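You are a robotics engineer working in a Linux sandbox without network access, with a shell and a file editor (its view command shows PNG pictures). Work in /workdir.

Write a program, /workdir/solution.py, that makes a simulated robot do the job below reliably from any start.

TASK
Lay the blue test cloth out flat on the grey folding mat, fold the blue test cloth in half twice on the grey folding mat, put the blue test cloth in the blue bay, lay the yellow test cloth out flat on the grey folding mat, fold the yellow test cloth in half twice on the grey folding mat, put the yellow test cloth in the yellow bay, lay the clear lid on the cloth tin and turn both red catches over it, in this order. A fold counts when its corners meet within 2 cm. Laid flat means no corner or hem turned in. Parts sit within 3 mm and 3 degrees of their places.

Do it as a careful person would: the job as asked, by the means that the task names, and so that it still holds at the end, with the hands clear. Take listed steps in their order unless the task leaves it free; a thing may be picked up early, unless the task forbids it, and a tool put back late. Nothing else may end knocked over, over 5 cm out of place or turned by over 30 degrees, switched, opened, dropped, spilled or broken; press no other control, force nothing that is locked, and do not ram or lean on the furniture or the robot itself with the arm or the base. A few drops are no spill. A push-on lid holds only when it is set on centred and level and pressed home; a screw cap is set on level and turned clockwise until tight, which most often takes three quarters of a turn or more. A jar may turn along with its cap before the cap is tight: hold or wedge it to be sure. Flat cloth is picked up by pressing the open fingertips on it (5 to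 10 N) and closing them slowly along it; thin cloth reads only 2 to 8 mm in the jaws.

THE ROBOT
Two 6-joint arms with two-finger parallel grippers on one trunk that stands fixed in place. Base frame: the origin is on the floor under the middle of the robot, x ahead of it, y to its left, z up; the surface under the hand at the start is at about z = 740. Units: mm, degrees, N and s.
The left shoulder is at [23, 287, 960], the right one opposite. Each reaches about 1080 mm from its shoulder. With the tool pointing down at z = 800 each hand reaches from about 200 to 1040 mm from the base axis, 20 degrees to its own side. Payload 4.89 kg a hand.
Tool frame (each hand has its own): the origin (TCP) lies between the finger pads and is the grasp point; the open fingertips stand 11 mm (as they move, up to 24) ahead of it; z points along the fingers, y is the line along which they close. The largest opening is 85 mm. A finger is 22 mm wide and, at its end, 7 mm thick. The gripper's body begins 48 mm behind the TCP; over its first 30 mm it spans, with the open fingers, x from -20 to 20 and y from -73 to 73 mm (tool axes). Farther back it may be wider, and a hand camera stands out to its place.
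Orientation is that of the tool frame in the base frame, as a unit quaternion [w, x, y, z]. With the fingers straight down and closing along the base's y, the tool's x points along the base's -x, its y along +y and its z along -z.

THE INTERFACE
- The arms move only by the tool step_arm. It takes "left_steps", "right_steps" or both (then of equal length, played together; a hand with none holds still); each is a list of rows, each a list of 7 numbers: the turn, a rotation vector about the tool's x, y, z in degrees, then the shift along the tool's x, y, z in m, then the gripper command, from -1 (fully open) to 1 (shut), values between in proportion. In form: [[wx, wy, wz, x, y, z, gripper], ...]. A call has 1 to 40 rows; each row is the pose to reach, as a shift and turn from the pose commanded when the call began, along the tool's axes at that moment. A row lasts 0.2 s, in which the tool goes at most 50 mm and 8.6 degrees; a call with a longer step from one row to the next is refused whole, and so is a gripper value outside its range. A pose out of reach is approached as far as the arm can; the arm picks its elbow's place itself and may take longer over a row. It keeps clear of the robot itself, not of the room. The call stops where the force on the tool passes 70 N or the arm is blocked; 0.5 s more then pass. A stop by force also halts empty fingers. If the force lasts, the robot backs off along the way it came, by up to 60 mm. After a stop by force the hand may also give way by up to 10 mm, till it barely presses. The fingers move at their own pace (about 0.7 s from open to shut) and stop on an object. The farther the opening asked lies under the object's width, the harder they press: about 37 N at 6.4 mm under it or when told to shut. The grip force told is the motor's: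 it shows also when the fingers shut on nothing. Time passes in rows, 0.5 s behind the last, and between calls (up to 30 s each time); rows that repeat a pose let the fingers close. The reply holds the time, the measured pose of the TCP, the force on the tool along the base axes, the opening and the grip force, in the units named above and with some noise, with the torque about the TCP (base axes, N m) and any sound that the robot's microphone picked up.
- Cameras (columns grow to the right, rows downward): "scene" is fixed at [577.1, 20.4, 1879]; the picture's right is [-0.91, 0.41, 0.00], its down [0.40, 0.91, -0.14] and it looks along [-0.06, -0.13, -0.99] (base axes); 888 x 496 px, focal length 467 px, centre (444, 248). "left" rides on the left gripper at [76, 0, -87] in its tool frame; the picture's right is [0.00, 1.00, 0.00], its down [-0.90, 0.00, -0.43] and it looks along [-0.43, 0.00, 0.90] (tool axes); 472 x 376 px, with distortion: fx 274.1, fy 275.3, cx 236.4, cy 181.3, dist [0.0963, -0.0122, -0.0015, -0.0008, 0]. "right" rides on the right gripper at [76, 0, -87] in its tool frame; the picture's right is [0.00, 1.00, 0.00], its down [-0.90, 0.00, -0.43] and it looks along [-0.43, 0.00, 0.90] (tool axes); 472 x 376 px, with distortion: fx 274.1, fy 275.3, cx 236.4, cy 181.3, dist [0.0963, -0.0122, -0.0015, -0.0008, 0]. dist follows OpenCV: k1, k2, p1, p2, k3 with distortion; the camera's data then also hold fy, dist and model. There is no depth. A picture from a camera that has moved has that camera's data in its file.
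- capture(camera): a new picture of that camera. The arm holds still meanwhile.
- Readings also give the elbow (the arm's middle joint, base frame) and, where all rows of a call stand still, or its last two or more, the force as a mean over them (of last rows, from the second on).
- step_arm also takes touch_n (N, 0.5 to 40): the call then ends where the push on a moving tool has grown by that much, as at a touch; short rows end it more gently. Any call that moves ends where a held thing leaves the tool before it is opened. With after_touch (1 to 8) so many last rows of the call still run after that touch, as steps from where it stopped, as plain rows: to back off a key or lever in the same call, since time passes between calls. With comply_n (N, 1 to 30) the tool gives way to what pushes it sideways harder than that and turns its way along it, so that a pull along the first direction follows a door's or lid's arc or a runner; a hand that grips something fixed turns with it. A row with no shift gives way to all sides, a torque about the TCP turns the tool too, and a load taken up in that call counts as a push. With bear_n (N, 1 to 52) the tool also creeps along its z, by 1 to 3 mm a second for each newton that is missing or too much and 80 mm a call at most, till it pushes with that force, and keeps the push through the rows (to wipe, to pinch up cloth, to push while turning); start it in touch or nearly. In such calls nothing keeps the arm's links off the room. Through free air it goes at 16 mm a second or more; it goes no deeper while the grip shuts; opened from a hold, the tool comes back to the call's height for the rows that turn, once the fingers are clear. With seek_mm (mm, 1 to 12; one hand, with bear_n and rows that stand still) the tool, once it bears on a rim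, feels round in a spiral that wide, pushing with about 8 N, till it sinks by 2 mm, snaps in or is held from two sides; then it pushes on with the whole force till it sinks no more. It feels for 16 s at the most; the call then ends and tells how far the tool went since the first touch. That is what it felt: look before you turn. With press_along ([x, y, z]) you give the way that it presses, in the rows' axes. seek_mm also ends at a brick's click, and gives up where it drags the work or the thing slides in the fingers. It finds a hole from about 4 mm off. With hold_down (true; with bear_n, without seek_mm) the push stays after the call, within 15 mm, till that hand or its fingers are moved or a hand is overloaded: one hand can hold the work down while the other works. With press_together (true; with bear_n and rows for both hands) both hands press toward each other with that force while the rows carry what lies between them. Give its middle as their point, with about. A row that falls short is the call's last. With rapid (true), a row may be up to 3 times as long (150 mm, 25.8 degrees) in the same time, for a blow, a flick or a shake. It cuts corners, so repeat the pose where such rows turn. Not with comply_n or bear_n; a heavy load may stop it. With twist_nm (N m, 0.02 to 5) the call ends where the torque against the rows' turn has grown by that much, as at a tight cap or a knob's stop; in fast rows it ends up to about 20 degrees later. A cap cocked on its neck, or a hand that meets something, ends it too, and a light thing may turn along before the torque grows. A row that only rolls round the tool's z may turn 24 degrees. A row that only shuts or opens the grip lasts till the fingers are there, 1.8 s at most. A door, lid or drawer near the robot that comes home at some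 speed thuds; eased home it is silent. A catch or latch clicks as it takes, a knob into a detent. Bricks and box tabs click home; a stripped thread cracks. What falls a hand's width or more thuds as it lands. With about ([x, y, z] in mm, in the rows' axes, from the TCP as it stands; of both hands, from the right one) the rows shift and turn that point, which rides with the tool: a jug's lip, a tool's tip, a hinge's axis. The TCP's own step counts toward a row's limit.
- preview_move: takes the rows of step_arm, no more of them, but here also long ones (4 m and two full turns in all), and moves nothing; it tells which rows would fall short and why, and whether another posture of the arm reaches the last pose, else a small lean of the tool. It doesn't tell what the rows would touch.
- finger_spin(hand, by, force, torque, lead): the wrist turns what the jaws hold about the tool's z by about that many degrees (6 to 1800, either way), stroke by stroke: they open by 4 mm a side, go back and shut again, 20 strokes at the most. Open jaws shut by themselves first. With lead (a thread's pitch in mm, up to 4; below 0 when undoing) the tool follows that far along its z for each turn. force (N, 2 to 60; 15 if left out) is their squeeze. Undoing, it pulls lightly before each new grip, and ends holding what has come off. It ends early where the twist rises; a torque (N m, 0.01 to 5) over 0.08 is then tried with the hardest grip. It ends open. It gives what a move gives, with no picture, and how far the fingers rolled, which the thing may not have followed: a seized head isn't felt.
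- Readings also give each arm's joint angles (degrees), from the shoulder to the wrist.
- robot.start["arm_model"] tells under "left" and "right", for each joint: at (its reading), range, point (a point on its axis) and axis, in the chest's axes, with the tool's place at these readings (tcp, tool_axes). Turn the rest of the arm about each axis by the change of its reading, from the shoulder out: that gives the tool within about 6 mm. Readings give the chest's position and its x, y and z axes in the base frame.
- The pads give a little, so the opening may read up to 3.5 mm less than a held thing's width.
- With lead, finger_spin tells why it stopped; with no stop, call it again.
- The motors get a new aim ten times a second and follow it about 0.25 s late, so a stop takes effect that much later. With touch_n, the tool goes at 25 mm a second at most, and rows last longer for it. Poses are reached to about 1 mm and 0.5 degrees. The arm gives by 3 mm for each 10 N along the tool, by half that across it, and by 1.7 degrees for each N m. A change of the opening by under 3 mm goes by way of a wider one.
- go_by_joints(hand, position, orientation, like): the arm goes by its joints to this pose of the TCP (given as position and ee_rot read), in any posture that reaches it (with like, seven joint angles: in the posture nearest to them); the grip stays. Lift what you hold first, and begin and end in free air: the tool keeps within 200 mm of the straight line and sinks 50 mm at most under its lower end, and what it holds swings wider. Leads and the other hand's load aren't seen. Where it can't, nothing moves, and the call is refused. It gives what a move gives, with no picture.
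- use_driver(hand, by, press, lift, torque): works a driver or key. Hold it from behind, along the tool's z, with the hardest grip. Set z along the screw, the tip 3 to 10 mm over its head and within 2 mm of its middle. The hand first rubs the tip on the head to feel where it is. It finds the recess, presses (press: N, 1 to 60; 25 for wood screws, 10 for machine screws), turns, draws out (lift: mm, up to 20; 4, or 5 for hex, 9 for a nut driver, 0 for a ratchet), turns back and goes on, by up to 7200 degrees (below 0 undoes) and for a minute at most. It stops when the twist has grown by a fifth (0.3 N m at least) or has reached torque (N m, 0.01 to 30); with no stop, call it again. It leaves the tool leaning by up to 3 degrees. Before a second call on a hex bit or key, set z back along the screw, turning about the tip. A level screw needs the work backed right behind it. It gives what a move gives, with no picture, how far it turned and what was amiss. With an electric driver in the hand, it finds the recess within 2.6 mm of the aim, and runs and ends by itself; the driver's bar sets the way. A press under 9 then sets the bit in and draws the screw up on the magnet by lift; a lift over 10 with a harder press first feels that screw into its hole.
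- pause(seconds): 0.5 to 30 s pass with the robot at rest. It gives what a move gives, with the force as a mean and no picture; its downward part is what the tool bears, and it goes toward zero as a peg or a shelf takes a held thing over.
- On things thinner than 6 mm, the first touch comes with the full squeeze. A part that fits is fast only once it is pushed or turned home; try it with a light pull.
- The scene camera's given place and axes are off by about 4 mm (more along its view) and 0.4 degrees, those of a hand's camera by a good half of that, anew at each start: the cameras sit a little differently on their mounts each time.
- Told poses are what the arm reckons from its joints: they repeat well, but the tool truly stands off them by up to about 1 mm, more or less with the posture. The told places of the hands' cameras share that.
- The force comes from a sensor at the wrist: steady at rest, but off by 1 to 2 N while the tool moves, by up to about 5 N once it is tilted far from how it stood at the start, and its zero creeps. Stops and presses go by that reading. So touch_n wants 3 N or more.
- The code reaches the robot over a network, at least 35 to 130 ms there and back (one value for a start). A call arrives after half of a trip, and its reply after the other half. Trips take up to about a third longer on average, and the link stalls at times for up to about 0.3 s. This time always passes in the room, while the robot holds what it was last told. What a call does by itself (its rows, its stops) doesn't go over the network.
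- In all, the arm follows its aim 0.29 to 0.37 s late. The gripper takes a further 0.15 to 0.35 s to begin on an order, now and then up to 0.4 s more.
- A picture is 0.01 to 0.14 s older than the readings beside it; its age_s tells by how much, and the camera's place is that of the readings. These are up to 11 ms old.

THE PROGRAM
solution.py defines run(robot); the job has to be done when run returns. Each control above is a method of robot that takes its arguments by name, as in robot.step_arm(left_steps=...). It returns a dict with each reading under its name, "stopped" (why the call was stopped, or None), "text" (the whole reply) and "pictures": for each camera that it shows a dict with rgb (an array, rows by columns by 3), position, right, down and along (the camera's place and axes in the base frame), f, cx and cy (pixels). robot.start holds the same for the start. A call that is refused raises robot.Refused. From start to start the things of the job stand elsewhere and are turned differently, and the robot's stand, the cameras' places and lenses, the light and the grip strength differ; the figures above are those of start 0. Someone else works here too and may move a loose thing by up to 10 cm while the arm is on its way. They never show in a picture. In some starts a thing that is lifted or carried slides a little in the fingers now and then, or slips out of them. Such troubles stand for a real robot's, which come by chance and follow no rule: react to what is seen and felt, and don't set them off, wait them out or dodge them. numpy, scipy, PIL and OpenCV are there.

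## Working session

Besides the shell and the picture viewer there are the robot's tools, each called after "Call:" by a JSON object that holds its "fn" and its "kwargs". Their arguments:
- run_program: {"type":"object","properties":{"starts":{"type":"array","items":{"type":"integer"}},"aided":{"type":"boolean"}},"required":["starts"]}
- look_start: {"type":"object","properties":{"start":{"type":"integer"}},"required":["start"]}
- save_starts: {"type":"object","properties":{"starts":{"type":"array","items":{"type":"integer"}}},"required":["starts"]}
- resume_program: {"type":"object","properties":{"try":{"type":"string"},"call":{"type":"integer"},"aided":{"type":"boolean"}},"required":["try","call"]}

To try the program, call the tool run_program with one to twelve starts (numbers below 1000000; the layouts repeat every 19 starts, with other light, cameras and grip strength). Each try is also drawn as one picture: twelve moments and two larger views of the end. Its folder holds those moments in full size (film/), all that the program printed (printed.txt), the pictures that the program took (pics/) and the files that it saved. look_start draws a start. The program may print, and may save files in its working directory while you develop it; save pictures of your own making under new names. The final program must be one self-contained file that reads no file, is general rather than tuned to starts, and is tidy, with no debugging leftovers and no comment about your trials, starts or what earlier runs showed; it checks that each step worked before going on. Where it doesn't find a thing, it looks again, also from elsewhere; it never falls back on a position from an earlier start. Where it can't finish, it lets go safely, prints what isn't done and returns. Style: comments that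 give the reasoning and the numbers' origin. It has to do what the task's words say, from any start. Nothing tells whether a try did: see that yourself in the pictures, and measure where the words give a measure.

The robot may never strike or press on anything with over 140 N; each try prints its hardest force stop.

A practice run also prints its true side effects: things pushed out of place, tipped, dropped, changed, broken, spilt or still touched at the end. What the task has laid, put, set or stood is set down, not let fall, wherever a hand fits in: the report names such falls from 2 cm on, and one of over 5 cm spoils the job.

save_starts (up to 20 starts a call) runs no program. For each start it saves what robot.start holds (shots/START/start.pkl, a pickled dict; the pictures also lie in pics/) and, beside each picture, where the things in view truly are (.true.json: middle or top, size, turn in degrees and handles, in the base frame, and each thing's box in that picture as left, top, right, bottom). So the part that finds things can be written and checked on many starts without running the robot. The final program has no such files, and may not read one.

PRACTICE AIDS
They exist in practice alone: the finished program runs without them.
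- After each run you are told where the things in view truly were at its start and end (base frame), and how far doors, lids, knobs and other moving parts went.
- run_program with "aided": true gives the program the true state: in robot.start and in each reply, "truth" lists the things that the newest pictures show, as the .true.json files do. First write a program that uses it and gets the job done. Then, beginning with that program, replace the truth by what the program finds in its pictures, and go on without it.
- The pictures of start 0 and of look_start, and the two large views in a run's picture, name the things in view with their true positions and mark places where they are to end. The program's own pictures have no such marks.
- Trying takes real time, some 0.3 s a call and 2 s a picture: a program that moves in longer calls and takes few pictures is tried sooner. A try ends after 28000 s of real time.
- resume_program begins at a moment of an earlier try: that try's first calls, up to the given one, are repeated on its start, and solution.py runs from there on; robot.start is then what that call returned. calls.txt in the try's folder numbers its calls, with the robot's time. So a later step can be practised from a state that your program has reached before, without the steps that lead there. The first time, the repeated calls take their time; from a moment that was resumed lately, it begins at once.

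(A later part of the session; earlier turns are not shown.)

```bash
cd /workdir/dev; ls -la; cat p1_base.py
```

```text
total 156
drwxr-xr-x 3 agent agent 4096 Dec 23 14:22 .
drwxr-xr-x 7 agent agent 4096 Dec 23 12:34 ..
-rw-r--r-- 1 agent agent  773 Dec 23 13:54 after.py
-rw-r--r-- 1 agent agent  549 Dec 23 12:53 allcaps.py
-rw-r--r-- 1 agent agent 4167 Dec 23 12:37 base0.py
-rw-r--r-- 1 agent agent  868 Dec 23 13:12 col.py
-rw-r--r-- 1 agent agent  935 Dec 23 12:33 e1.py
-rw-r--r-- 1 agent agent 1137 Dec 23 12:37 e2.py
-rw-r--r-- 1 agent agent 1810 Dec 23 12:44 e3.py
-rw-r--r-- 1 agent agent 1106 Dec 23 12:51 e4.py
-rw-r--r-- 1 agent agent 2490 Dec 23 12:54 e5.py
-rw-r--r-- 1 agent agent  491 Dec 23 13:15 e6.py
-rw-r--r-- 1 agent agent 1373 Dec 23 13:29 e7.py
-rw-r--r-- 1 agent agent 3448 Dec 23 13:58 e8.py
-rw-r--r-- 1 agent agent  808 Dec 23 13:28 g.py
-rw-r--r-- 1 agent agent 1177 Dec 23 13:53 g2.py
-rw-r--r-- 1 agent agent 1633 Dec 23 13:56 g3.py
-rw-r--r-- 1 agent agent  386 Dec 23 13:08 heaps.py
-rwxr-xr-x 1 agent agent  136 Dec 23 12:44 mk.sh
-rw-r--r-- 1 agent agent 6400 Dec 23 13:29 p1_base.py
-rw-r--r-- 1 agent agent 5480 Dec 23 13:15 p2_see.py
-rw-r--r-- 1 agent agent 1105 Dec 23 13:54 peek.py
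-rw-r--r-- 1 agent agent 1217 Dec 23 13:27 seq.py
-rw-r--r-- 1 agent agent 1188 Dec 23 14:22 seq2.py
-rw-r--r-- 1 agent agent  555 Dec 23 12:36 show.py
-rw-r--r-- 1 agent agent  528 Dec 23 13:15 t1.py
-rw-r--r-- 1 agent agent  346 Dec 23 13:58 t2.py
-rw-r--r-- 1 agent agent 2707 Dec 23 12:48 u.py
drwxr-xr-x 2 agent agent 4096 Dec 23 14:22 v
-rw-r--r-- 1 agent agent 7351 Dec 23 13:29 x6.py
-rw-r--r-- 1 agent agent 9593 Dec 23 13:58 x8.py
-rw-r--r-- 1 agent agent 1403 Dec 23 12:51 x_common.py
-rw-r--r-- 1 agent agent 2233 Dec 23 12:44 z_log.py
import cv2
import numpy as np
from scipy import ndimage, optimize
from scipy.spatial.transform import Rotation

HANDS = ("left", "right")
SIDE = {"left": 1.0, "right": -1.0}          # sign of y on the hand's own side
OTHER = {"left": "right", "right": "left"}
TABLE_Z = 740.0
MAT_Z = 742.0
UP = np.array([0.0, 0.0, 1.0])


class Trouble(Exception):
    """A step did not work."""


def vec(*values):
    return np.array(values, float)


def at(xy, z):
    return vec(xy[0], xy[1], z)


def norm(v):
    return float(np.linalg.norm(v))


def unit(v):
    return np.asarray(v, float) / max(norm(v), 1e-9)


def heading(v):
    return float(np.degrees(np.arctan2(v[1], v[0])))


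def way(degrees):
    return vec(np.cos(np.radians(degrees)), np.sin(np.radians(degrees)))


def left_of(v):
    return vec(-v[1], v[0])


def wrap(degrees, period=360.0):
    return (degrees + period / 2) % period - period / 2


def turn(axis, degrees):
    return Rotation.from_rotvec(unit(axis) * degrees, degrees=True).as_matrix()


def down(yaw=0.0, lean=None):
    """Tool axes with the fingers down, closing across the heading `yaw`.

    `lean` is a level vector: the fingertips swing that way by its length in degrees.
    """
    axes = turn(UP, yaw) @ np.diag([-1.0, 1.0, -1.0])
    if lean is not None and norm(lean) > 0:
        axes = turn(vec(lean[1], -lean[0], 0), norm(lean)) @ axes
    return axes


def tip_length(gap):
    """How far the fingertips stand ahead of the TCP: 24 mm shut and 11 mm open, on a 57 mm link."""
    return 24.8 - 57.15 * (1 - np.sqrt(1 - (gap / 114.3 - 0.1) ** 2))


class Picture:
    """A camera's picture with its geometry."""

    def __init__(self, data):
        self.rgb = np.ascontiguousarray(data["rgb"])
        self.position = np.array(data["position"], float)
        self.axes = np.array([data["right"], data["down"], data["along"]], float)
        self.matrix = np.array([[data["f"], 0, data["cx"]], [0, data.get("fy", data["f"]), data["cy"]], [0, 0, 1]])
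        self.dist = np.array(data.get("dist", [0] * 5), float)

    def project(self, points):
        local = (np.asarray(points, float) - self.position) @ self.axes.T
        depth = np.maximum(local[..., 2], 1e-3)
        x, y = np.clip(local[..., 0] / depth, -2, 2), np.clip(local[..., 1] / depth, -2, 2)
        k1, k2, p1, p2, k3 = self.dist
        r2 = x * x + y * y
        gain = 1 + r2 * (k1 + r2 * (k2 + r2 * k3))
        u = x * gain + 2 * p1 * x * y + p2 * (r2 + 2 * x * x)
        v = y * gain + 2 * p2 * x * y + p1 * (r2 + 2 * y * y)
        return np.stack([u, v], -1) * np.diag(self.matrix)[:2] + self.matrix[:2, 2]

    def on_plane(self, pixels, z):
        """The level places of the points at height z that these pixels show."""
        pixels = np.asarray(pixels, float)
        flat = cv2.undistortPoints(pixels.reshape(-1, 1, 2), self.matrix, self.dist).reshape(-1, 2)
        rays = np.c_[flat, np.ones(len(flat))] @ self.axes
        places = self.position[:2] + rays[:, :2] * ((z - self.position[2]) / rays[:, 2:])
        return places.reshape(pixels.shape)


class Arms:
    """Absolute moves of one or both hands, on top of step_arm's relative rows."""

    def __init__(self, robot):
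        self.robot = robot
        self.state = dict(robot.start)
        self.order = {h: 0.0 if self.gap(h) < 10 else min(85.0, round(self.gap(h))) for h in HANDS}

    def note(self, reply):
        self.state.update(reply)
        return reply

    def pos(self, hand):
        return np.array(self.state[hand + "_position"], float)

    def rot(self, hand):
        w, x, y, z = self.state[hand + "_ee_rot"]
        return Rotation.from_quat([x, y, z, w]).as_matrix()

    def gap(self, hand):
        return self.state[hand + "_finger_gap"]

    def force(self, hand):
        return np.array(self.state[hand + "_ft_force"], float)

    def look(self, camera):
        return Picture(self.note(self.robot.capture(camera=camera))["pictures"][camera])

    def play(self, poses, **options):
        """Run absolute poses (place, axes, gap), one a row; False if the call ended early."""
        for first in range(0, len(next(iter(poses.values()))), 40):
            rows = {}
            for hand, chunk in poses.items():
                place, axes = self.pos(hand), self.rot(hand)
                rows[hand + "_steps"] = [
                    [*Rotation.from_matrix(axes.T @ r).as_rotvec(degrees=True), *(axes.T @ (p - place) / 1000), 1 - g / 42.5]
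                    for p, r, g in chunk[first:first + 40]]
            reply = self.note(self.robot.step_arm(**rows, **options))
            ends = {hand: chunk[first:first + 40][-1] for hand, chunk in poses.items()}
            for hand, end in ends.items():
                self.order[hand] = end[2]
            if reply["stopped"] or any(norm(self.pos(h) - end[0]) > 8 for h, end in ends.items()):
                return False
        return True

    def move(self, paths, step=45.0, **options):
        """Take the hands together through way points (place, axes, gap, mm a row); None keeps a value."""
        now = {h: (self.pos(h), self.rot(h), self.order[h]) for h in paths}
        poses = {h: [] for h in paths}
        for index in range(max(len(path) for path in paths.values())):
            legs, count = {}, 1
            for hand, path in paths.items():
                point = (tuple(path[index]) if index < len(path) else ()) + (None,) * 4
                goal = tuple(old if new is None else new for old, new in zip(now[hand], point))
                spin = Rotation.from_matrix(now[hand][1].T @ goal[1]).as_rotvec(degrees=True)
                # A row may hold 50 mm and 8.6 degrees.
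                count = max(count, int(np.ceil(norm(goal[0] - now[hand][0]) / (point[3] or step))), int(np.ceil(norm(spin) / 8)))
                legs[hand] = goal, spin
            for hand, (goal, spin) in legs.items():
                place, axes, _ = now[hand]
                for share in np.arange(1, count + 1) / count:
                    poses[hand].append((place + share * (goal[0] - place),
                                        axes @ Rotation.from_rotvec(share * spin, degrees=True).as_matrix(), goal[2]))
                now[hand] = goal
        return self.play(poses, **options)

    def go(self, hand, place=None, axes=None, gap=None, **options):
        return self.move({hand: [(place, axes, gap)]}, **options)
```

```bash
cd /workdir/dev; cat p2_see.py; cat z_log.py; cat mk.sh
```

```text
class Plan:
    """A picture redrawn as seen from above on the level plane z: columns run along x, rows along y."""

    def __init__(self, picture, centre, half, z=MAT_Z, mm=1.0, grey=(1.0, 1.0, 1.0)):
        self.origin, self.mm = np.asarray(centre[:2], float) - half, mm
        x, y = np.meshgrid(*[self.origin[i] + np.arange(0, 2 * half[i], mm) for i in (0, 1)])
        pixels = picture.project(np.stack([x, y, np.full_like(x, z)], -1)).astype(np.float32)
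        height, width = picture.rgb.shape[:2]
        self.seen = np.all((pixels >= 1) & (pixels <= (width - 2, height - 2)), -1)
        rgb = cv2.GaussianBlur(picture.rgb.astype(np.float32), (0, 0), 0.6) * (np.mean(grey) / np.float32(grey))
        self.rgb = cv2.remap(rgb.astype(np.float32), pixels[..., 0], pixels[..., 1], cv2.INTER_LINEAR)
        self.xy = np.stack([x, y], -1)
        # Log ratios against green do not change with shade; the offset calms the noise in the dark.
        logs = np.log(self.rgb + 6)
        self.red, self.blue = logs[..., 0] - logs[..., 1], logs[..., 2] - logs[..., 1]

    def places(self, pixels):
        return self.origin + np.asarray(pixels, float) * self.mm

    def sample(self, image, places):
        pixels = (np.asarray(places, float) - self.origin) / self.mm
        return ndimage.map_coordinates(image.astype(np.float32), [pixels[..., 1], pixels[..., 0]], order=1)

    def cloth_colour(self, colour):
        """About 1 on that cloth and 0 or less on mat and wood.

        Against grey, (red, blue) is (-0.3, 0.35) on the blue cloth, (0.16, -0.75) on the yellow one
        and (0.2, -0.33) on wood.
        """
        if colour == "blue":
            return (self.blue - self.red) / 0.7
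        return (-self.blue - 1.5 * self.red) / 0.5


def blobs(mask, least):
    """The connected parts of a mask with at least that many pixels, largest first."""
    count, labels, stats, _ = cv2.connectedComponentsWithStats(mask.astype(np.uint8))
    order = sorted(range(1, count), key=lambda i: -stats[i, cv2.CC_STAT_AREA])
    return [labels == i for i in order if stats[i, cv2.CC_STAT_AREA] >= least]


def tidy(mask, close, open_):
    disc = lambda size: cv2.getStructuringElement(cv2.MORPH_ELLIPSE, (size, size))
    mask = cv2.morphologyEx(mask.astype(np.uint8), cv2.MORPH_OPEN, disc(open_))
    return ndimage.binary_fill_holes(cv2.morphologyEx(mask, cv2.MORPH_CLOSE, disc(close)))


def cross(a, b):
    return a[..., 0] * b[..., 1] - a[..., 1] * b[..., 0]


class Corner:
    """A jutting point of an outline: its tip, the way into the cloth, its angle and its two straight edges."""

    def __init__(self, index, tip, inward, angle, edges):
        self.index, self.tip, self.inward, self.angle, self.edges = index, tip, inward, angle, edges


class Outline:
    """The rim of a cloth as seen from above, counterclockwise, a point every 2 mm."""

    def __init__(self, plan, mask):
        pixels = max(cv2.findContours(mask.astype(np.uint8), cv2.RETR_EXTERNAL, cv2.CHAIN_APPROX_NONE)[0], key=len)[:, 0]
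        points = ndimage.gaussian_filter1d(plan.places(pixels), 2.0, axis=0, mode="wrap")
        if cross(points, np.roll(points, -1, 0)).sum() < 0:
            points = points[::-1]
        ring = np.vstack([points, points[:1]])
        along = np.r_[0, np.cumsum(np.linalg.norm(np.diff(ring, axis=0), axis=1))]
        self.points = np.stack([np.interp(np.arange(0, along[-1], 2.0), along, ring[:, i]) for i in (0, 1)], -1)
        self.area = mask.sum() * plan.mm ** 2
        self.centre = plan.xy[mask].mean(0)
        self.whole = bool(plan.seen[ndimage.binary_dilation(mask, iterations=3)].all()
                          and not (mask[[0, -1]].any() or mask[:, [0, -1]].any()))
        self.corners = self.find_corners()

    def arc(self, first, last):
        return self.points[np.arange(first, last + np.sign(last - first), np.sign(last - first)) % len(self.points)]

    def angles(self, span):
        ahead, behind = (np.roll(self.points, -k, 0) - self.points for k in (span, -span))
        return np.degrees(np.arctan2(cross(ahead, behind), (ahead * behind).sum(1))) % 360

    def straight(self, index, sense):
        """How far the rim runs from a corner, one way, before it bends by more than 3 mm."""
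        length = 0.0
        for count in range(8, len(self.points) // 2, 2):
            arc = self.arc(index + 3 * sense, index + count * sense)
            if np.abs(cross(arc - arc[0], unit(arc[-1] - arc[0]))).max() > 3 + 0.015 * count:
                break
            length = norm(arc[-1] - self.points[index])
        return length

    def find_corners(self):
        sharp = 0.6 * self.angles(8) + 0.4 * self.angles(16)
        corners = []
        for index in np.flatnonzero((sharp == ndimage.minimum_filter1d(sharp, 21, mode="wrap")) & (sharp < 150)):
            ways = [unit(np.diff(self.arc(index + 3 * s, index + 15 * s)[[0, -1]], axis=0)[0]) for s in (1, -1)]
            angle = (heading(ways[1]) - heading(ways[0])) % 360
            corners.append(Corner(index, self.points[index], way(heading(ways[0]) + angle / 2), angle,
                                  [self.straight(index, s) for s in (1, -1)]))
        return corners


def find_cloth(plan, colour, allowed=True):
    """The outline of the largest patch of that colour, or None."""
    found = blobs(tidy((plan.cloth_colour(colour) > 0.45) & plan.seen & allowed, 9, 3), 5000 / plan.mm ** 2)
    return Outline(plan, found[0]) if found else None


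# ---- development wrapper ----
import json as _json, time as _time, sys as _sys, traceback as _tb
TRUTH = {}
_LOG = None
def dbg(*a):
    _LOG.write(' '.join(str(np.round(x, 1).tolist()) if isinstance(x, (np.ndarray, float, np.floating)) else str(x) for x in a) + '\n'); _LOG.flush()
class _Spy:
    def __init__(s, robot):
        s._r = robot; s.start = robot.start; s.Refused = robot.Refused; s.n = 0; s.t0 = _time.time(); s.pics = []
        s._truth(robot.start)
    def _truth(s, rep):
        t = rep.get('truth') or []
        t = t['things'] if isinstance(t, dict) else t
        for o in t: TRUTH[o['name']] = o
        return t
    def __getattr__(s, name):
        f = getattr(s._r, name)
        def call(**kw):
            rep = f(**kw); s.n += 1
            t = s._truth(rep)
            opt = {k: v for k, v in kw.items() if not k.endswith('_steps')}
            hs = [h for h in ('left', 'right') if h + '_steps' in kw]
            n = len(kw[hs[0] + '_steps']) if hs else ''
            line = f"[{s.n} {_time.time()-s.t0:.0f}s t={rep.get('time_s')}] {name} {n} {opt or ''}"
            for h in hs: line += f" {h[0]}:{rep[h+'_position']} F{rep[h+'_ft_force']} g{rep[h+'_finger_gap']}/{rep[h+'_gripper_force']}"
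            if rep.get('stopped'): line += ' STOP ' + rep['stopped'][:70]
            for l in rep.get('text', '').split('\n'):
                if l and not l.startswith(('left_', 'right_', 'time_s', 'chest', 'stops so', 'stopped in', 'left joints', 'right joints', 'truth')) and name != 'capture': line += ' | ' + l[:200]
            dbg(line)
            if name == 'capture':
                import pickle
                p = dict(rep['pictures'][kw['camera']]); p['png'] = cv2.imencode('.png', p.pop('rgb'))[1]
                with open('caps.pkl', 'ab') as fh:
                    pickle.dump(dict(n=s.n, camera=kw['camera'], pic=p, truth={o['name']: o for o in t}, state={k: v for k, v in rep.items() if k not in ('pictures', 'truth', 'text')}), fh)
            return rep
        return call
_run = run
def run(robot):
    global _LOG
    _LOG = open('log.txt', 'w')
    try:
        _run(_Spy(robot))
    except Exception:
        dbg(_tb.format_exc()); print('EXC', _tb.format_exc()[-200:])
#!/bin/bash
cd /workdir/dev; cat "$@" z_log.py > ../solution.py; python3 -c "import ast;ast.parse(open('../solution.py').read())"; date
```

```bash
cd /workdir/dev; cat x8.py; cat e8.py
```

```text
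def cloth(name): return TRUTH[name + ' test cloth']
def corners(name): return np.array(cloth(name)['own_corners'])
def tell(name, tag=''): dbg('TRUE', tag, name, corners(name), str(cloth(name)['lies_open']), cloth(name)['top_z'])
CLOTH = 270.0

def tips(place, axes, gap, step=None):
    """The way point that puts the fingertips, not the TCP, at this place."""
    return place - axes[:, 2] * tip_length(gap), axes, gap, step

class Bite:
    def __init__(s, rim, inward, depth=34, yaw=None):
        s.rim, s.inward, s.depth = rim, unit(inward), depth
        s.spot = rim + depth * s.inward
        s.yaw = wrap(heading(inward) + 90, 180) if yaw is None else yaw + wrap(heading(inward) + 90 - yaw, 180)

class Job:
    def __init__(s, robot):
        s.arms = Arms(robot); s.robot = robot
        s.mat = np.array(TRUTH['grey folding mat']['top'][:2]); s.grey = {}
        s.rng = np.random.default_rng(int(robot.start['pictures']['scene']['f']*10))
    def park(s, h): return (at(s.mat + vec(-120, SIDE[h]*340), 1020), down(0), None)
    def view(s, xy, height=460, lean=-10):
        a = s.arms; axes = down(0, vec(lean, 0))
        cam = at(xy, MAT_Z) - height / np.cos(np.radians(16+lean)) * (down(0, vec(lean+16, 0))[:, 2])
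        tcp = cam - axes @ vec(76, 0, -87)
        a.move({'right': [(tcp, axes, 85)], 'left': [s.park('left')]})
        pic = a.look('right')
        if 'right' not in s.grey:
            pl = Plan(pic, s.mat, vec(170, 220), mm=4); s.grey['right'] = np.median(pl.rgb[pl.seen], 0)
        return pic
    def see(s, colour, xy=None, **kw):
        xy = s.mat if xy is None else xy
        pic = s.view(xy, **kw); pl = Plan(pic, xy, vec(260, 300), grey=s.grey["right"], z=MAT_Z+3)
        return find_cloth(pl, colour, pl.xy[..., 1] > s.mat[1] - 262)
    def pinch(s, bites, press=1.3, toe=2.0, stride=12, margin=14, pin=1.0):
        a = s.arms
        def pose(b, gap, lift, step=None):
            floor = MAT_Z if np.all(np.abs(b.rim - s.mat) < (183, 238)) else TABLE_Z
            wide = b.depth + margin
            z = floor + (gap / 2 + 3) * np.sin(np.radians(toe)) + lift
            return tips(at(b.spot - b.inward * (wide - pin * (wide - gap)) / 2, z), down(b.yaw, b.inward * toe), gap, step)
        ok = a.move({h: [pose(b, b.depth + margin, 70), pose(b, b.depth + margin, 10), pose(b, b.depth + margin, -press, 6), ()] for h, b in bites.items()})
        if not ok: dbg('short'); return False
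        n = int(round((max(b.depth for b in bites.values()) + margin) / stride))
        a.play({h: [pose(b, g, -press + 0.5 * (1 - g / (b.depth + margin)))[:3] for g in list(np.linspace(b.depth + margin, 0, n + 1)[1:]) + [0]] for h, b in bites.items()})
        if any(a.gap(h) > 8 for h in bites):
            a.play({h: [pose(b, 0, 0)[:3]] * 2 for h, b in bites.items()})
        a.move({h: [pose(b, 0, 20, 12)] for h, b in bites.items()})
        dbg('GRIP', *[a.gap(h) for h in bites])
        return all(a.gap(h) > 1.0 for h in bites)
    def release(s, hands, onward=vec(0, 0), gap=30):
        a = s.arms
        a.move({h: [(None, None, gap), (), (a.pos(h) + at(onward * 30, 20), None, None, 20), (a.pos(h) + at(onward * 30, 70),)] for h in hands})
    def fetch(s, colour):
        a = s.arms
        s.view(s.mat)
        for k in range(4):
            c = np.array(cloth(colour)['centre'][:2])
            o = s.see(colour, c, lean=10, height=380)
            good = [k for k in o.corners if norm(k.tip - vec(60, -420)) < 880]
            k = min(good, key=lambda k: abs(k.angle - 85) + 0.1 * norm(k.tip - vec(60, -420)) + 15 * s.rng.random())
            b = Bite(k.tip, k.inward, 40)
            dbg('FETCH', k.tip, k.angle)
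            if s.pinch({'right': b}): break
            s.release(['right'])
        m = s.mat
        a.move({'right': [(at(b.spot - vec(60, 0), 950),), (at(m + vec(30, 230), 1130), down(0)), (), (), tips(at(m + vec(0, -170), 765), down(0, vec(0, 20)), 0, 35)]})
        held = [a.pos('right')[:2]]
        s.release(['right'], vec(0, -1))
        return held
    def spread(s, o, pair, kind='B', depth=36, tilt=25, high=28, **kw):
        a = s.arms; m = s.mat
        l, r = sorted(pair, key=lambda k: -k.tip[1] + 0.15 * k.tip[0])
        rho = wrap(90 - heading(l.tip - r.tip))
        sense = 1 if cross(l.tip - r.tip, o.centre - r.tip) > 0 else -1
        e = unit(l.tip - r.tip); n = sense * left_of(e)
        if kind == 'E': bites = {'left': Bite(l.tip - 12 * e, n, depth), 'right': Bite(r.tip + 12 * e, n, depth)}
        else: bites = {'left': Bite(l.tip, l.inward, depth), 'right': Bite(r.tip, r.inward, depth)}
        pts = {h: b.spot for h, b in bites.items()}
        best = None
        for fl in (-180, 0, 180):
            for fr in (-180, 0, 180):
                y = {'left': bites['left'].yaw + fl, 'right': bites['right'].yaw + fr}
                cam = {h: pts[h] - 85 * way(y[h]) for h in HANDS}
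                gap_ = min(norm(cam['left'] - cam['right']) + 20, norm(cam['left'] - pts['right']), norm(cam['right'] - pts['left']))
                ext = max(max(abs(y[h]), abs(y[h] + rho)) for h in HANDS)
                cost = sum(abs(y[h] + rho / 2) for h in HANDS) + 8 * max(0, 140 - gap_) + 50 * max(0, ext - 145)
                if best is None or cost < best[0]: best = cost, y
        yaw = best[1]
        for h in HANDS: bites[h].yaw = yaw[h]
        dbg('PAIR', l.tip, r.tip, 'ang', l.angle, r.angle, 'rho', rho, 'sense', sense, yaw)
        if not s.pinch(bites, **kw):
            s.release(HANDS); return None
        rho = wrap(90 - heading(pts['left'] - pts['right']))
        mid = (pts['left'] + pts['right']) / 2; w = norm(pts['left'] - pts['right']) / 2
        x0 = max(m[0] - 220, 250) if sense > 0 else min(m[0] + 190, 745)
        goal = vec(x0, m[1] + 20)
        path = {h: [] for h in HANDS}
        for t, z in ((0.0, 850), (0.15, 950), (0.4, 1020), (0.7, 1045), (1, 1045)):
            for h in HANDS:
                path[h].append((at(mid + t * (goal - mid) + SIDE[h] * (w - 4) * way(90 - rho * (1 - t)), z), down(yaw[h] + rho * t)))
        if not a.move(path): dbg('short hang')
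        for k in range(3):
            if a.force('right')[1] - a.force('left')[1] > 1.5 or min(a.gap(h) for h in HANDS) < 1: break
            if a.move({h: [(at(goal + vec(0, SIDE[h] * 180), 1045), None, None, 3.5)] for h in HANDS}, touch_n=3.0): break
        w = (a.pos('left')[1] - a.pos('right')[1]) / 2
        pull = (a.force('right')[1] - a.force('left')[1]) / 2
        dbg('WIDTH', 2 * w, pull, a.gap('left'), a.gap('right'))
        w -= min(6, 1 + pull * 1.2)
        x1 = m[0] + sense * (135 - depth - 0.3 * high)
        y = lambda h: goal[1] + SIDE[h] * w
        ax = lambda h, t: down(yaw[h] + rho, vec(-sense * tilt * t, 0))
        if not a.move({h: [tips(vec(x0, y(h), 1000), ax(h, 0), 0), tips(vec(x1 - sense * 45, y(h), 765 + high), ax(h, 1), 0, 35), tips(vec(x1, y(h), 742 + high), ax(h, 1), 0, 20)] for h in HANDS}): dbg('short lay')
        held = [vec(x1, y(h)) for h in HANDS]
        dbg('HELD', held[0], held[1])
        s.release(HANDS, vec(sense, 0))
        return held
    def fold(s, bites, goals, tilt=25, high=20, peak=75, lead=None, **kw):
        a = s.arms
        if not s.pinch(bites, **kw):
            a.move({h: [(a.pos(h) - UP * 10,)] for h in bites})
            s.release(list(bites), -next(iter(bites.values())).inward); return False
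        path = {}
        for h, b in bites.items():
            d = unit(goals[h] - b.rim); end = goals[h] - d * (b.depth + 0.35 * high + 2)
            spin = wrap(heading(d) - heading(b.inward)) * 2
            path[h] = [tips(at(b.spot + t * (end - b.spot), MAT_Z + z), down(b.yaw + t * spin, -d * tilt * k), 0, 20) for t, z, k in ((.2, .7 * peak, 0), (.5, peak, .2), (.8, max(high + 15, .7 * peak), .8), (1, high, 1))]
            dbg('END', h, end, goals[h])
        if not a.move(path): dbg('short fold')
        s.release(list(bites), d)
        return True
    def choose(s, o, held):
        ks = o.corners
        def depth(p):
            return norm(p - held[0]) if len(held) == 1 else abs(cross(unit(held[1] - held[0]), p - held[0]))
        deep = max(depth(k.tip) for k in ks)
        def true(k):
            p = np.exp(-((k.angle - 90) / 28) ** 2) * (0.5 + 0.5 * min(1, min(k.edges) / 70))
            return p * (1.0 if depth(k.tip) > deep - 15 else 0.7 if depth(k.tip) > 0.4 * deep else 0.35) + 0.03
        best = None
        for i, p in enumerate(ks):
            for q in ks[:i]:
                d = norm(p.tip + 36 * p.inward - q.tip - 36 * q.inward)
                if d < 140 or d > 400: continue
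                n = len(o.points); gapn = abs(p.index - q.index); arc = 2 * min(gapn, n - gapn)
                v = true(p) * true(q) * (1 if d < 245 else 0.25) * (1 if arc < 310 else 0.5) * np.exp(0.3 * s.rng.normal())
                if best is None or v > best[0]: best = v, (p, q)
        return best[1] if best else None

def quad(o):
    """corners: near-left, near-right, far-right, far-left, from lines through the four sides"""
    (cx, cy), (w, h), ang = cv2.minAreaRect(o.points.astype(np.float32))
    u = way(wrap(ang, 90)); v = left_of(u); c = vec(cx, cy)
    lines = []
    for n, t in ((-u, v), (-v, u), (u, v), (v, u)):
        d = (o.points - c) @ n; s_ = (o.points - c) @ t
        sel = (d > 0.7 * d.max()) & (np.abs(s_) < 0.85 * np.abs(s_).max())
        k = np.polyfit(s_[sel], d[sel], 1); lines.append((n - k[0] * t, k[1]))
    return np.array([c + np.linalg.solve([lines[i - 1][0], lines[i][0]], [lines[i - 1][1], lines[i][1]]) for i in range(4)])
def run(robot):
    j = Job(robot); a = j.arms; rng = j.rng
    pick = lambda *v: v[rng.integers(len(v))]
    colour = 'blue' if rng.random() < .5 else 'yellow'
    held = j.fetch(colour); good = 0
    for it in range(8):
        o = j.see(colour); tell(colour, f'it{it}')
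        dbg('AREA', o.area, o.whole, len(o.corners))
        if cloth(colour)['lies_open'] >= (.95 if it < 6 else .9) and it >= 3: break
        if it == 7: return
        oc = corners(colour)[:, :2]
        near = [min(o.corners, key=lambda k: norm(k.tip - c)) for c in oc]
        ok = [norm(k.tip - c) < 20 and sorted(norm(c - d) for d in oc)[1] > 35 for k, c in zip(near, oc)]
        pairs = [(near[i], near[i - 1]) for i in range(4) if ok[i] and ok[i - 1] and norm(oc[i] - oc[i - 1]) > 180]
        if pairs: pair = max(pairs, key=lambda p: sum(min(norm(k.tip - h) for h in held) for k in p) + 0.5 * abs(p[0].tip[1] - p[1].tip[1]))
        else: pair = j.choose(o, held)
        if pair is None:
            dbg('nopair'); held = j.fetch(colour); continue
        kw = {}
        if pairs and cloth(colour)['lies_open'] > .7:
            kw = dict(kind=pick('B', 'E'), depth=pick(30, 38), tilt=pick(0, 28), high=pick(12, 35))
            dbg('KW', *[f'{k}={v}' for k, v in kw.items()])
        held = j.spread(o, pair, **kw) or held
    for k in range(3):
        q = quad(o); e = unit(q[3] - q[2]); n = left_of(e); dep = pick(30, 38)
        kw = dict(tilt=pick(15, 30), high=pick(12, 25)); dbg('FOLD1', dep, kw, q)
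        e2 = unit(q[0] - q[1])
        ok = j.fold({'left': Bite(q[3] - 14 * e, n, dep, -90), 'right': Bite(q[2] + 14 * e, n, dep, 90)}, {'left': q[0] - 14 * e2, 'right': q[1] + 14 * e2}, **kw)
        o = j.see(colour); tell(colour, 'fold1')
        if ok: break
    for k in range(3):
        q = quad(o); e = unit(q[3] - q[0]); n = -left_of(e); dep = pick(32, 40); e2 = unit(q[2] - q[1])
        two = pick(0, 1); kw = dict(tilt=pick(15, 30), high=pick(14, 25), toe=4); dbg('FOLD2', two, dep, kw, q)
        if two:
            bs = {'left': Bite(q[0] + 12 * e, n, dep, 0), 'right': Bite(q[3] - 12 * e, n, dep, 170)}
            ok = j.fold(bs, {'left': q[1] + 12 * e2, 'right': q[2] - 12 * e2}, **kw)
        else: ok = j.fold({'right': Bite((q[0] + q[3]) / 2, n, dep, 0)}, {'right': (q[1] + q[2]) / 2}, **kw)
        o = j.see(colour); tell(colour, 'fold2')
        if ok: break
    bay = np.array(TRUTH[colour + ' bay']['top'][:2])
    for k in range(3):
        q = quad(o); e = unit(q[3] - q[0]); n = -left_of(e); dep = pick(34, 44); dbg('CARRY', dep, q)
        b = Bite((q[0] + q[3]) / 2, n, dep, 0)
        if j.pinch({'right': b}, toe=6): break
        j.release(['right']); o = j.see(colour)
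    half = norm(q[0] - q[1]) / 2; L = 2 * half - dep
    T = lambda xy, z, t, st=None: tips(at(xy, z), down(0, vec(0, -t)), 0, st)
    a.move({'right': [T(b.spot + n * 20, 800, 0, 20), T(b.spot + n * 60, 930, 10)]}); a.look('scene'); tell(colour, 'hang')
    ok = a.move({'right': [T(bay + vec(0, 12 - half), 930, 25), (), T(bay + vec(0, 12 - half), 750 + L, 25, 25), T(bay + vec(0, half - dep - 25), 785, 25, 15), T(bay + vec(0, half - dep), 762, 25, 12)]})
    if not ok: dbg('short bay')
    a.move({'right': [(None, None, 30), (), (a.pos('right') + vec(0, 20, 40), None, None, 15), (a.pos('right') + vec(0, 60, 150),)]})
    a.move({'right': [(at(bay + vec(-100, 110), 1000), down(0, vec(0, -20)), 85)]}); a.look('right'); tell(colour, 'bay')
```

```bash
cd /workdir/dev; cat u.py; cat seq2.py; cat ../shots/0/pics/*scene*.true.json | head -c 5000; ls ../runs | head -50; ls ../runs/009_start24
```

```text
import cv2,numpy as np,pickle,json
def project(p,P):
    P=np.asarray(P,float); d=P-np.asarray(p['position'])
    z=d@np.asarray(p['along']); x=d@np.asarray(p['right'])/z; y=d@np.asarray(p['down'])/z
    if 'dist' in p:
        k1,k2,p1,p2,k3=p['dist']; r2=np.minimum(x*x+y*y,3); g=1+k1*r2+k2*r2*r2+k3*r2**3
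        x,y=x*g+2*p1*x*y+p2*(r2+2*x*x),y*g+p1*(r2+2*y*y)+2*p2*x*y
    u=p['cx']+p['f']*x; v=p['cy']+p.get('fy',p['f'])*y
    return np.stack([np.where(z>0,u,-1e4),np.where(z>0,v,-1e4)],-1)
def ortho(p,x0,x1,y0,y1,z,s=1.0,grid=0):
    xs=np.arange(x1,x0,-s); ys=np.arange(y1,y0,-s)
    X,Y=np.meshgrid(xs,ys,indexing='ij')
    uv=project(p,np.stack([X,Y,np.full_like(X,z,dtype=float)],-1)).astype(np.float32)
    im=cv2.remap(np.ascontiguousarray(p['rgb'][:,:,::-1]),uv[...,0],uv[...,1],cv2.INTER_CUBIC)
    if grid:
        for x in range(int(np.ceil(x0/grid))*grid,int(x1),grid):
            r=int((x1-x)/s); cv2.line(im,(0,r),(12,r),(0,0,255)); cv2.putText(im,str(x),(14,r+4),0,.4,(0,255,255))
            for y in range(int(np.ceil(y0/grid))*grid,int(y1),grid):
                c=int((y1-y)/s); cv2.circle(im,(c,r),1,(0,0,255),-1)
        for y in range(int(np.ceil(y0/grid))*grid,int(y1),grid):
            c=int((y1-y)/s); cv2.line(im,(c,0),(c,12),(0,0,255)); cv2.putText(im,str(y),(c-12,24),0,.4,(0,255,255))
    return im
def loadpic(path):
    p=json.load(open(path[:-4]+'.json')); p['rgb']=cv2.imread(path)[:,:,::-1].copy(); return p
def tile(ims,n):
    h=max(i.shape[0] for i in ims); w=max(i.shape[1] for i in ims)
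    ims=[cv2.copyMakeBorder(i,0,h-i.shape[0],0,w-i.shape[1],0) for i in ims]
    while len(ims)%n: ims.append(ims[0]*0)
    return np.vstack([np.hstack(ims[j:j+n]) for j in range(0,len(ims),n)])
import glob
def caps(d):
    out=[]
    with open(d+'/caps.pkl','rb') as f:
        while True:
            try: c=pickle.load(f)
            except EOFError: break
            c['pic']['rgb']=cv2.imdecode(c['pic']['png'],1); out.append(c)
    return out
def rundirs(pat): return sorted(glob.glob(f'/workdir/runs/{pat}*'),key=lambda s:(s.split('/')[-1][:3],int(s.split('start')[-1].split('_')[0])))
def clothview(c,name=None,half=190,s=1.3,label='',z=745):
    ts=[t for n,t in c['truth'].items() if 'test cloth' in n and (name is None or name in n)]
    if not ts: return np.zeros((10,10,3),np.uint8)
    t=min(ts,key=lambda t:t['centre'][0])
    x,y,_=t['centre']
    im=ortho(c['pic'],x-half,x+half,y-half,y+half,z,s)
    for k,o in enumerate(t['own_corners']):
        q=(int((y+half-o[1])/s),int((x+half-o[0])/s)); cv2.circle(im,q,2,(0,0,255),-1); cv2.putText(im,f'{k}:{int(o[2]-742)}',q,0,.4,(255,255,255))
    cv2.putText(im,label,(4,14),0,.5,(0,0,255),1)
    return im
# last states of each run: flat, fold1, fold2, bay
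import sys,re
from u import *
rows=[]
for d in rundirs(sys.argv[1]):
    log=open(d+'/log.txt').read().split('\n'); ims=[]
    C={c['n']:c for c in caps(d)}
    T=[(i,l) for i,l in enumerate(log) if l.startswith('TRUE')]
    its=[x for x in T if x[1].split()[1].startswith('it')]
    if not its: continue
    sel=its[-1:]+[[x for x in T if x[1].split()[1]==k][-1] for k in ('fold1','fold2','bay') if any(x[1].split()[1]==k for x in T)]
    for i,l in sel:
        j=i
        while not re.match(r'\[\d+ .*capture',log[j]): j-=1
        c=C[int(log[j].split()[0][1:])]; name=l.split()[2]; tag=l.split()[1]
        t=c['truth'].get(name+' test cloth')
        if t is None: continue
        half=160 if tag!='fold2' else 120
        prm=[x for x in log[:i] if x.startswith(('KW','FOLD','CARRY'))]
        prm=re.sub(r"[a-z':{}=,]|KW|FOLD\d|CARRY",'',prm[-1].split('[[')[0]) if prm else ''
        ims.append(clothview(c,name,half=half,s=half/100,label=d.split('start')[-1]+' '+str(t['lies_open'])+prm.replace('  ',' ')))
    while len(ims)<4: ims.append(ims[0]*0)
    rows.append(np.hstack(ims))
cv2.imwrite('v/s.jpg',tile(rows,2),[1,88])
{"time_s": 0.0, "things": [{"name": "blue test cloth", "centre": [859.0, 57.0, 754.0], "corners": [[976.0, 97.0, 756.0], [819.0, 130.0, 745.0], [733.0, 14.0, 741.0], [923.0, -62.0, 755.0]], "top_z": 786.0, "own_corners": [[763.0, 61.0, 741.0], [733.0, 14.0, 741.0], [908.0, -65.0, 764.0], [946.0, 132.0, 745.0]], "lies_open": 0.4, "box": [289, 339, 386, 424]}, {"name": "grey folding mat", "top": [545.0, -82.0, 742.0], "size": [476.0, 366.0], "yaw": -90.0}, {"name": "blue bay", "top": [500.0, -442.0, 744.0], "size": [174.0, 174.0], "yaw": -90.0}, {"name": "yellow test cloth", "centre": [867.0, -191.0, 761.0], "corners": [[967.0, -228.0, 741.0], [828.0, -100.0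, 755.0], [794.0, -163.0, 741.0], [908.0, -307.0, 741.0]], "top_z": 801.0, "own_corners": [[837.0, -119.0, 756.0], [829.0, -224.0, 741.0], [920.0, -296.0, 741.0], [948.0, -167.0, 741.0]], "lies_open": 0.27, "box": [253, 246, 336, 312]}, {"name": "yellow bay", "top": [680.0, -442.0, 744.0], "size": [174.0, 174.0], "yaw": -90.0}, {"name": "clear tin lid", "centre": [659.0, 292.0, 757.0], "size": [184.0, 358.0, 34.0], "yaw": 89.0, "tilt": 0, "foot_top_z": [740.0, 774.0], "box": [373, 393, 546, 496]}, {"name": "front turn catch", "centre": [398.0, -438.0, 800.0], "handles": [[398.0, -442.0, 804.0]], "moves": "turns", "axis": [0.0, 0.0, -1.0], "pivot": [398.0, -442.0, 792.0], "now": -0.0, "shut_open": [0.0, 90.0], "box": [432, 105, 442, 123]}, {"name": "cloth tin", "centre": [590.0, -442.0, 765.0], "size": [184.0, 402.0, 51.0], "yaw": -90.0, "tilt": 0, "foot_top_z": [740.0, 791.0], "box": [282, 83, 446, 210]}, {"name": "back turn catch", "centre": [782.0, -438.0, 800.0], "handles": [[782.0, -442.0, 804.0]], "moves": "turns", "axis": [0.0, 0.0, 1.0], "pivot": [782.0, -442.0, 792.0], "now": 0.0, "shut_open": [0.0, 90.0], "box": [284, 166, 296, 184]}]}002_start0
003_start0
003_start3
003_start5
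003_start9
004_start0
004_start14
004_start15
004_start16
004_start3
004_start4
004_start5
004_start9
005_start16
006_start111
006_start16
006_start35
006_start54
006_start73
006_start92
007_start0
007_start11
007_start14
007_start15
007_start16
007_start18
007_start3
007_start4
007_start5
007_start9
008_start19
008_start22
008_start23
008_start24
008_start28
008_start30
008_start33
008_start34
008_start35
008_start37
008_start38
008_start41
009_start19
009_start22
009_start23
009_start24
009_start28
009_start30
009_start33
009_start34
calls.txt
caps.pkl
film
film.png
log.txt
pics
printed.txt
solution.py
```

View /workdir/start0/pics/000_scene.png

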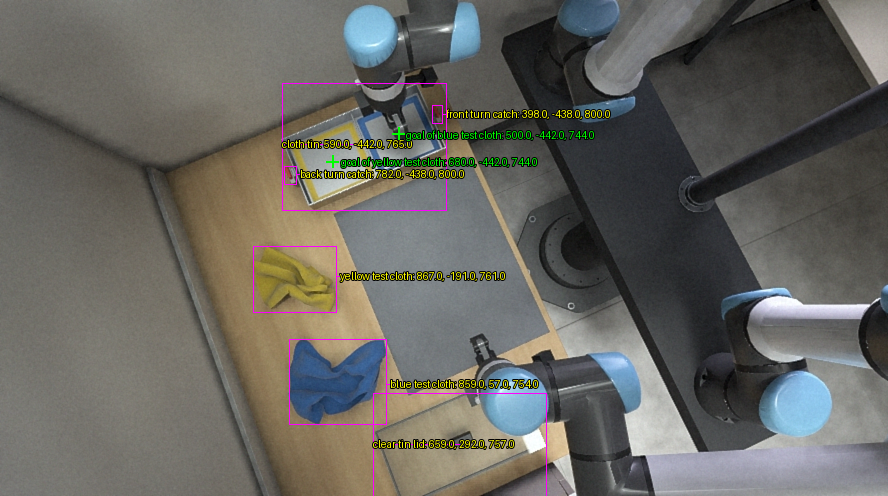

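```bash
cd /workdir/dev; rm -f v/s.jpg; python3 seq2.py 009; tail -40 ../runs/009_start24/log.txt | cut -c1-260
```

```text
FOLD2 1 40 {'tilt': 15, 'high': 25, 'toe': 4} [[397.2, 69.8], [399.7, -210.6], [535.2, -211.2], [538.6, 73.2]]
[56 399s t=137.7] step_arm 28  l:[412.1, 93.0, 866.8] F[0.3, -0.2, 0.3] g54.4/0.0 r:[533.8, 33.4, 887.7] F[0.0, -0.2, 0.0] g54.0/0.1 | right hand out of reach, approached as far as the arm can: row 19 (row 19: joint 6 at its end (1 is at the shoulder); short b
short
[57 401s t=138.7] step_arm 1  l:[412.2, 92.9, 856.6] F[0.0, 0.2, 0.1] g54.4/0.0 r:[533.6, 33.3, 877.4] F[0.0, 0.2, -0.5] g54.0/0.2
[58 403s t=140.8] step_arm 6  l:[411.3, 123.5, 876.8] F[0.4, -1.4, -0.7] g30.4/0.2 r:[534.6, 46.9, 887.2] F[0.2, 0.3, 0.1] g30.0/0.2 | right hand out of reach, approached as far as the arm can: row 4 (row 4: joint 6 at its end (1 is at the shoulder); short by 
[59 408s t=145.1] step_arm 18  l:[425.4, 257.6, 1019.8] F[-0.5, 0.2, -0.2] g30.4/0.0 r:[556.6, -83.8, 1103.3] F[0.3, 0.4, -0.5] g85.2/0.0
[60 410s t=None] capture  {'camera': 'right'}
TRUE fold2 blue [[402.0, -212.0, 743.0], [417.0, -187.0, 756.0], [420.0, 70.0, 747.0], [405.0, 53.0, 759.0]] 0.54 760.0
FOLD2 1 32 {'tilt': 15, 'high': 25, 'toe': 4} [[396.9, 70.4], [399.5, -210.2], [535.1, -211.1], [538.8, 73.7]]
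[61 414s t=149.9] step_arm 28  l:[411.7, 98.2, 866.3] F[0.0, -0.1, 0.2] g46.4/0.0 r:[534.2, 35.9, 887.6] F[-0.1, 0.1, -0.3] g46.4/0.1 | right hand out of reach, approached as far as the arm can: row 19 (row 19: joint 6 at its end (1 is at the shoulder); short 
short
[62 415s t=150.9] step_arm 1  l:[411.5, 98.3, 856.6] F[0.2, -0.2, -0.5] g46.4/0.0 r:[533.5, 36.0, 878.2] F[0.0, 0.0, -0.3] g46.4/0.1
[63 417s t=152.8] step_arm 6  l:[410.5, 128.0, 876.9] F[0.1, -1.2, -1.0] g30.4/0.0 r:[534.3, 49.2, 887.7] F[0.1, -0.3, -0.1] g30.4/0.1 | right hand out of reach, approached as far as the arm can: row 4 (row 4: joint 6 at its end (1 is at the shoulder); short b
[64 421s t=157.1] step_arm 18  l:[424.5, 258.4, 1019.8] F[0.4, -0.9, -0.6] g30.4/0.1 r:[557.4, -83.3, 1102.3] F[0.0, 0.4, -1.3] g85.2/0.0
[65 421s t=None] capture  {'camera': 'right'}
TRUE fold2 blue [[402.0, -212.0, 743.0], [417.0, -187.0, 756.0], [420.0, 70.0, 747.0], [405.0, 53.0, 759.0]] 0.54 760.0
FOLD2 0 32 {'tilt': 30, 'high': 14, 'toe': 4} [[396.5, 70.2], [399.4, -210.9], [535.1, -211.2], [538.4, 73.0]]
[66 425s t=160.6] step_arm 13  r:[465.8, 64.6, 765.8] F[-0.2, -0.1, -0.3] g46.0/0.1
[67 431s t=162.3] step_arm 5  r:[469.1, 41.6, 767.8] F[-0.5, 2.0, 4.4] g1.6/43.7
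[68 436s t=163.4] step_arm 2  r:[466.8, 40.5, 784.1] F[0.0, -0.2, -0.7] g1.6/43.9
GRIP 1.6
END right [467.3, -172.1] [467.3, -211.0]
[69 453s t=166.9] step_arm 14  r:[467.5, -184.4, 777.9] F[-0.8, 0.2, 0.3] g1.6/43.6
[70 459s t=169.2] step_arm 6  r:[467.2, -214.1, 847.5] F[-0.4, 0.5, 0.2] g29.6/0.0
[71 462s t=171.3] step_arm 7  l:[425.5, 257.8, 1019.8] F[-0.6, -0.1, -0.2] g30.4/0.0 r:[556.2, -81.7, 1103.8] F[0.0, 0.3, -0.8] g85.2/0.1
[72 463s t=None] capture  {'camera': 'right'}
TRUE fold2 blue [[405.0, -210.0, 743.0], [416.0, -169.0, 754.0], [433.0, -159.0, 774.0], [391.0, -51.0, 743.0]] 0.33 774.0
CARRY 34 [[374.4, -12.5], [409.7, -202.1], [541.8, -203.1], [529.5, -53.7]]
[73 467s t=174.6] step_arm 12  r:[449.0, -41.2, 766.3] F[0.1, -0.2, 2.5] g48.4/0.4
[74 476s t=176.3] step_arm 5  r:[443.4, -62.0, 767.1] F[-0.1, 4.4, 5.0] g2.0/5.6
[75 481s t=177.4] step_arm 2  r:[444.3, -65.0, 784.7] F[0.1, 0.1, -0.4] g2.0/4.6
GRIP 2.0
[76 492s t=179.3] step_arm 6  r:[428.5, -119.7, 954.0] F[-0.2, 0.0, -0.7] g2.0/4.0
[77 493s t=None] capture  {'camera': 'scene'}
TRUE hang blue [[381.0, -167.0, 766.0], [433.0, -143.0, 753.0], [468.0, -174.0, 749.0], [377.0, -120.0, 869.0]] 0.14 946.0
[78 523s t=185.3] step_arm 26  r:[498.9, -370.6, 785.3] F[-0.6, -6.5, 3.3] g2.0/4.6
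[79 535s t=188.6] step_arm 8  r:[498.4, -309.5, 934.2] F[0.4, 0.5, -0.7] g30.0/0.0
[80 537s t=190.5] step_arm 3  r:[400.8, -330.7, 999.9] F[0.2, 0.4, -0.5] g85.2/0.1
[81 539s t=None] capture  {'camera': 'right'}
TRUE bay blue [[450.0, -511.0, 745.0], [458.0, -365.0, 750.0], [514.0, -499.0, 745.0], [438.0, -421.0, 760.0]] 0.24 801.0
```

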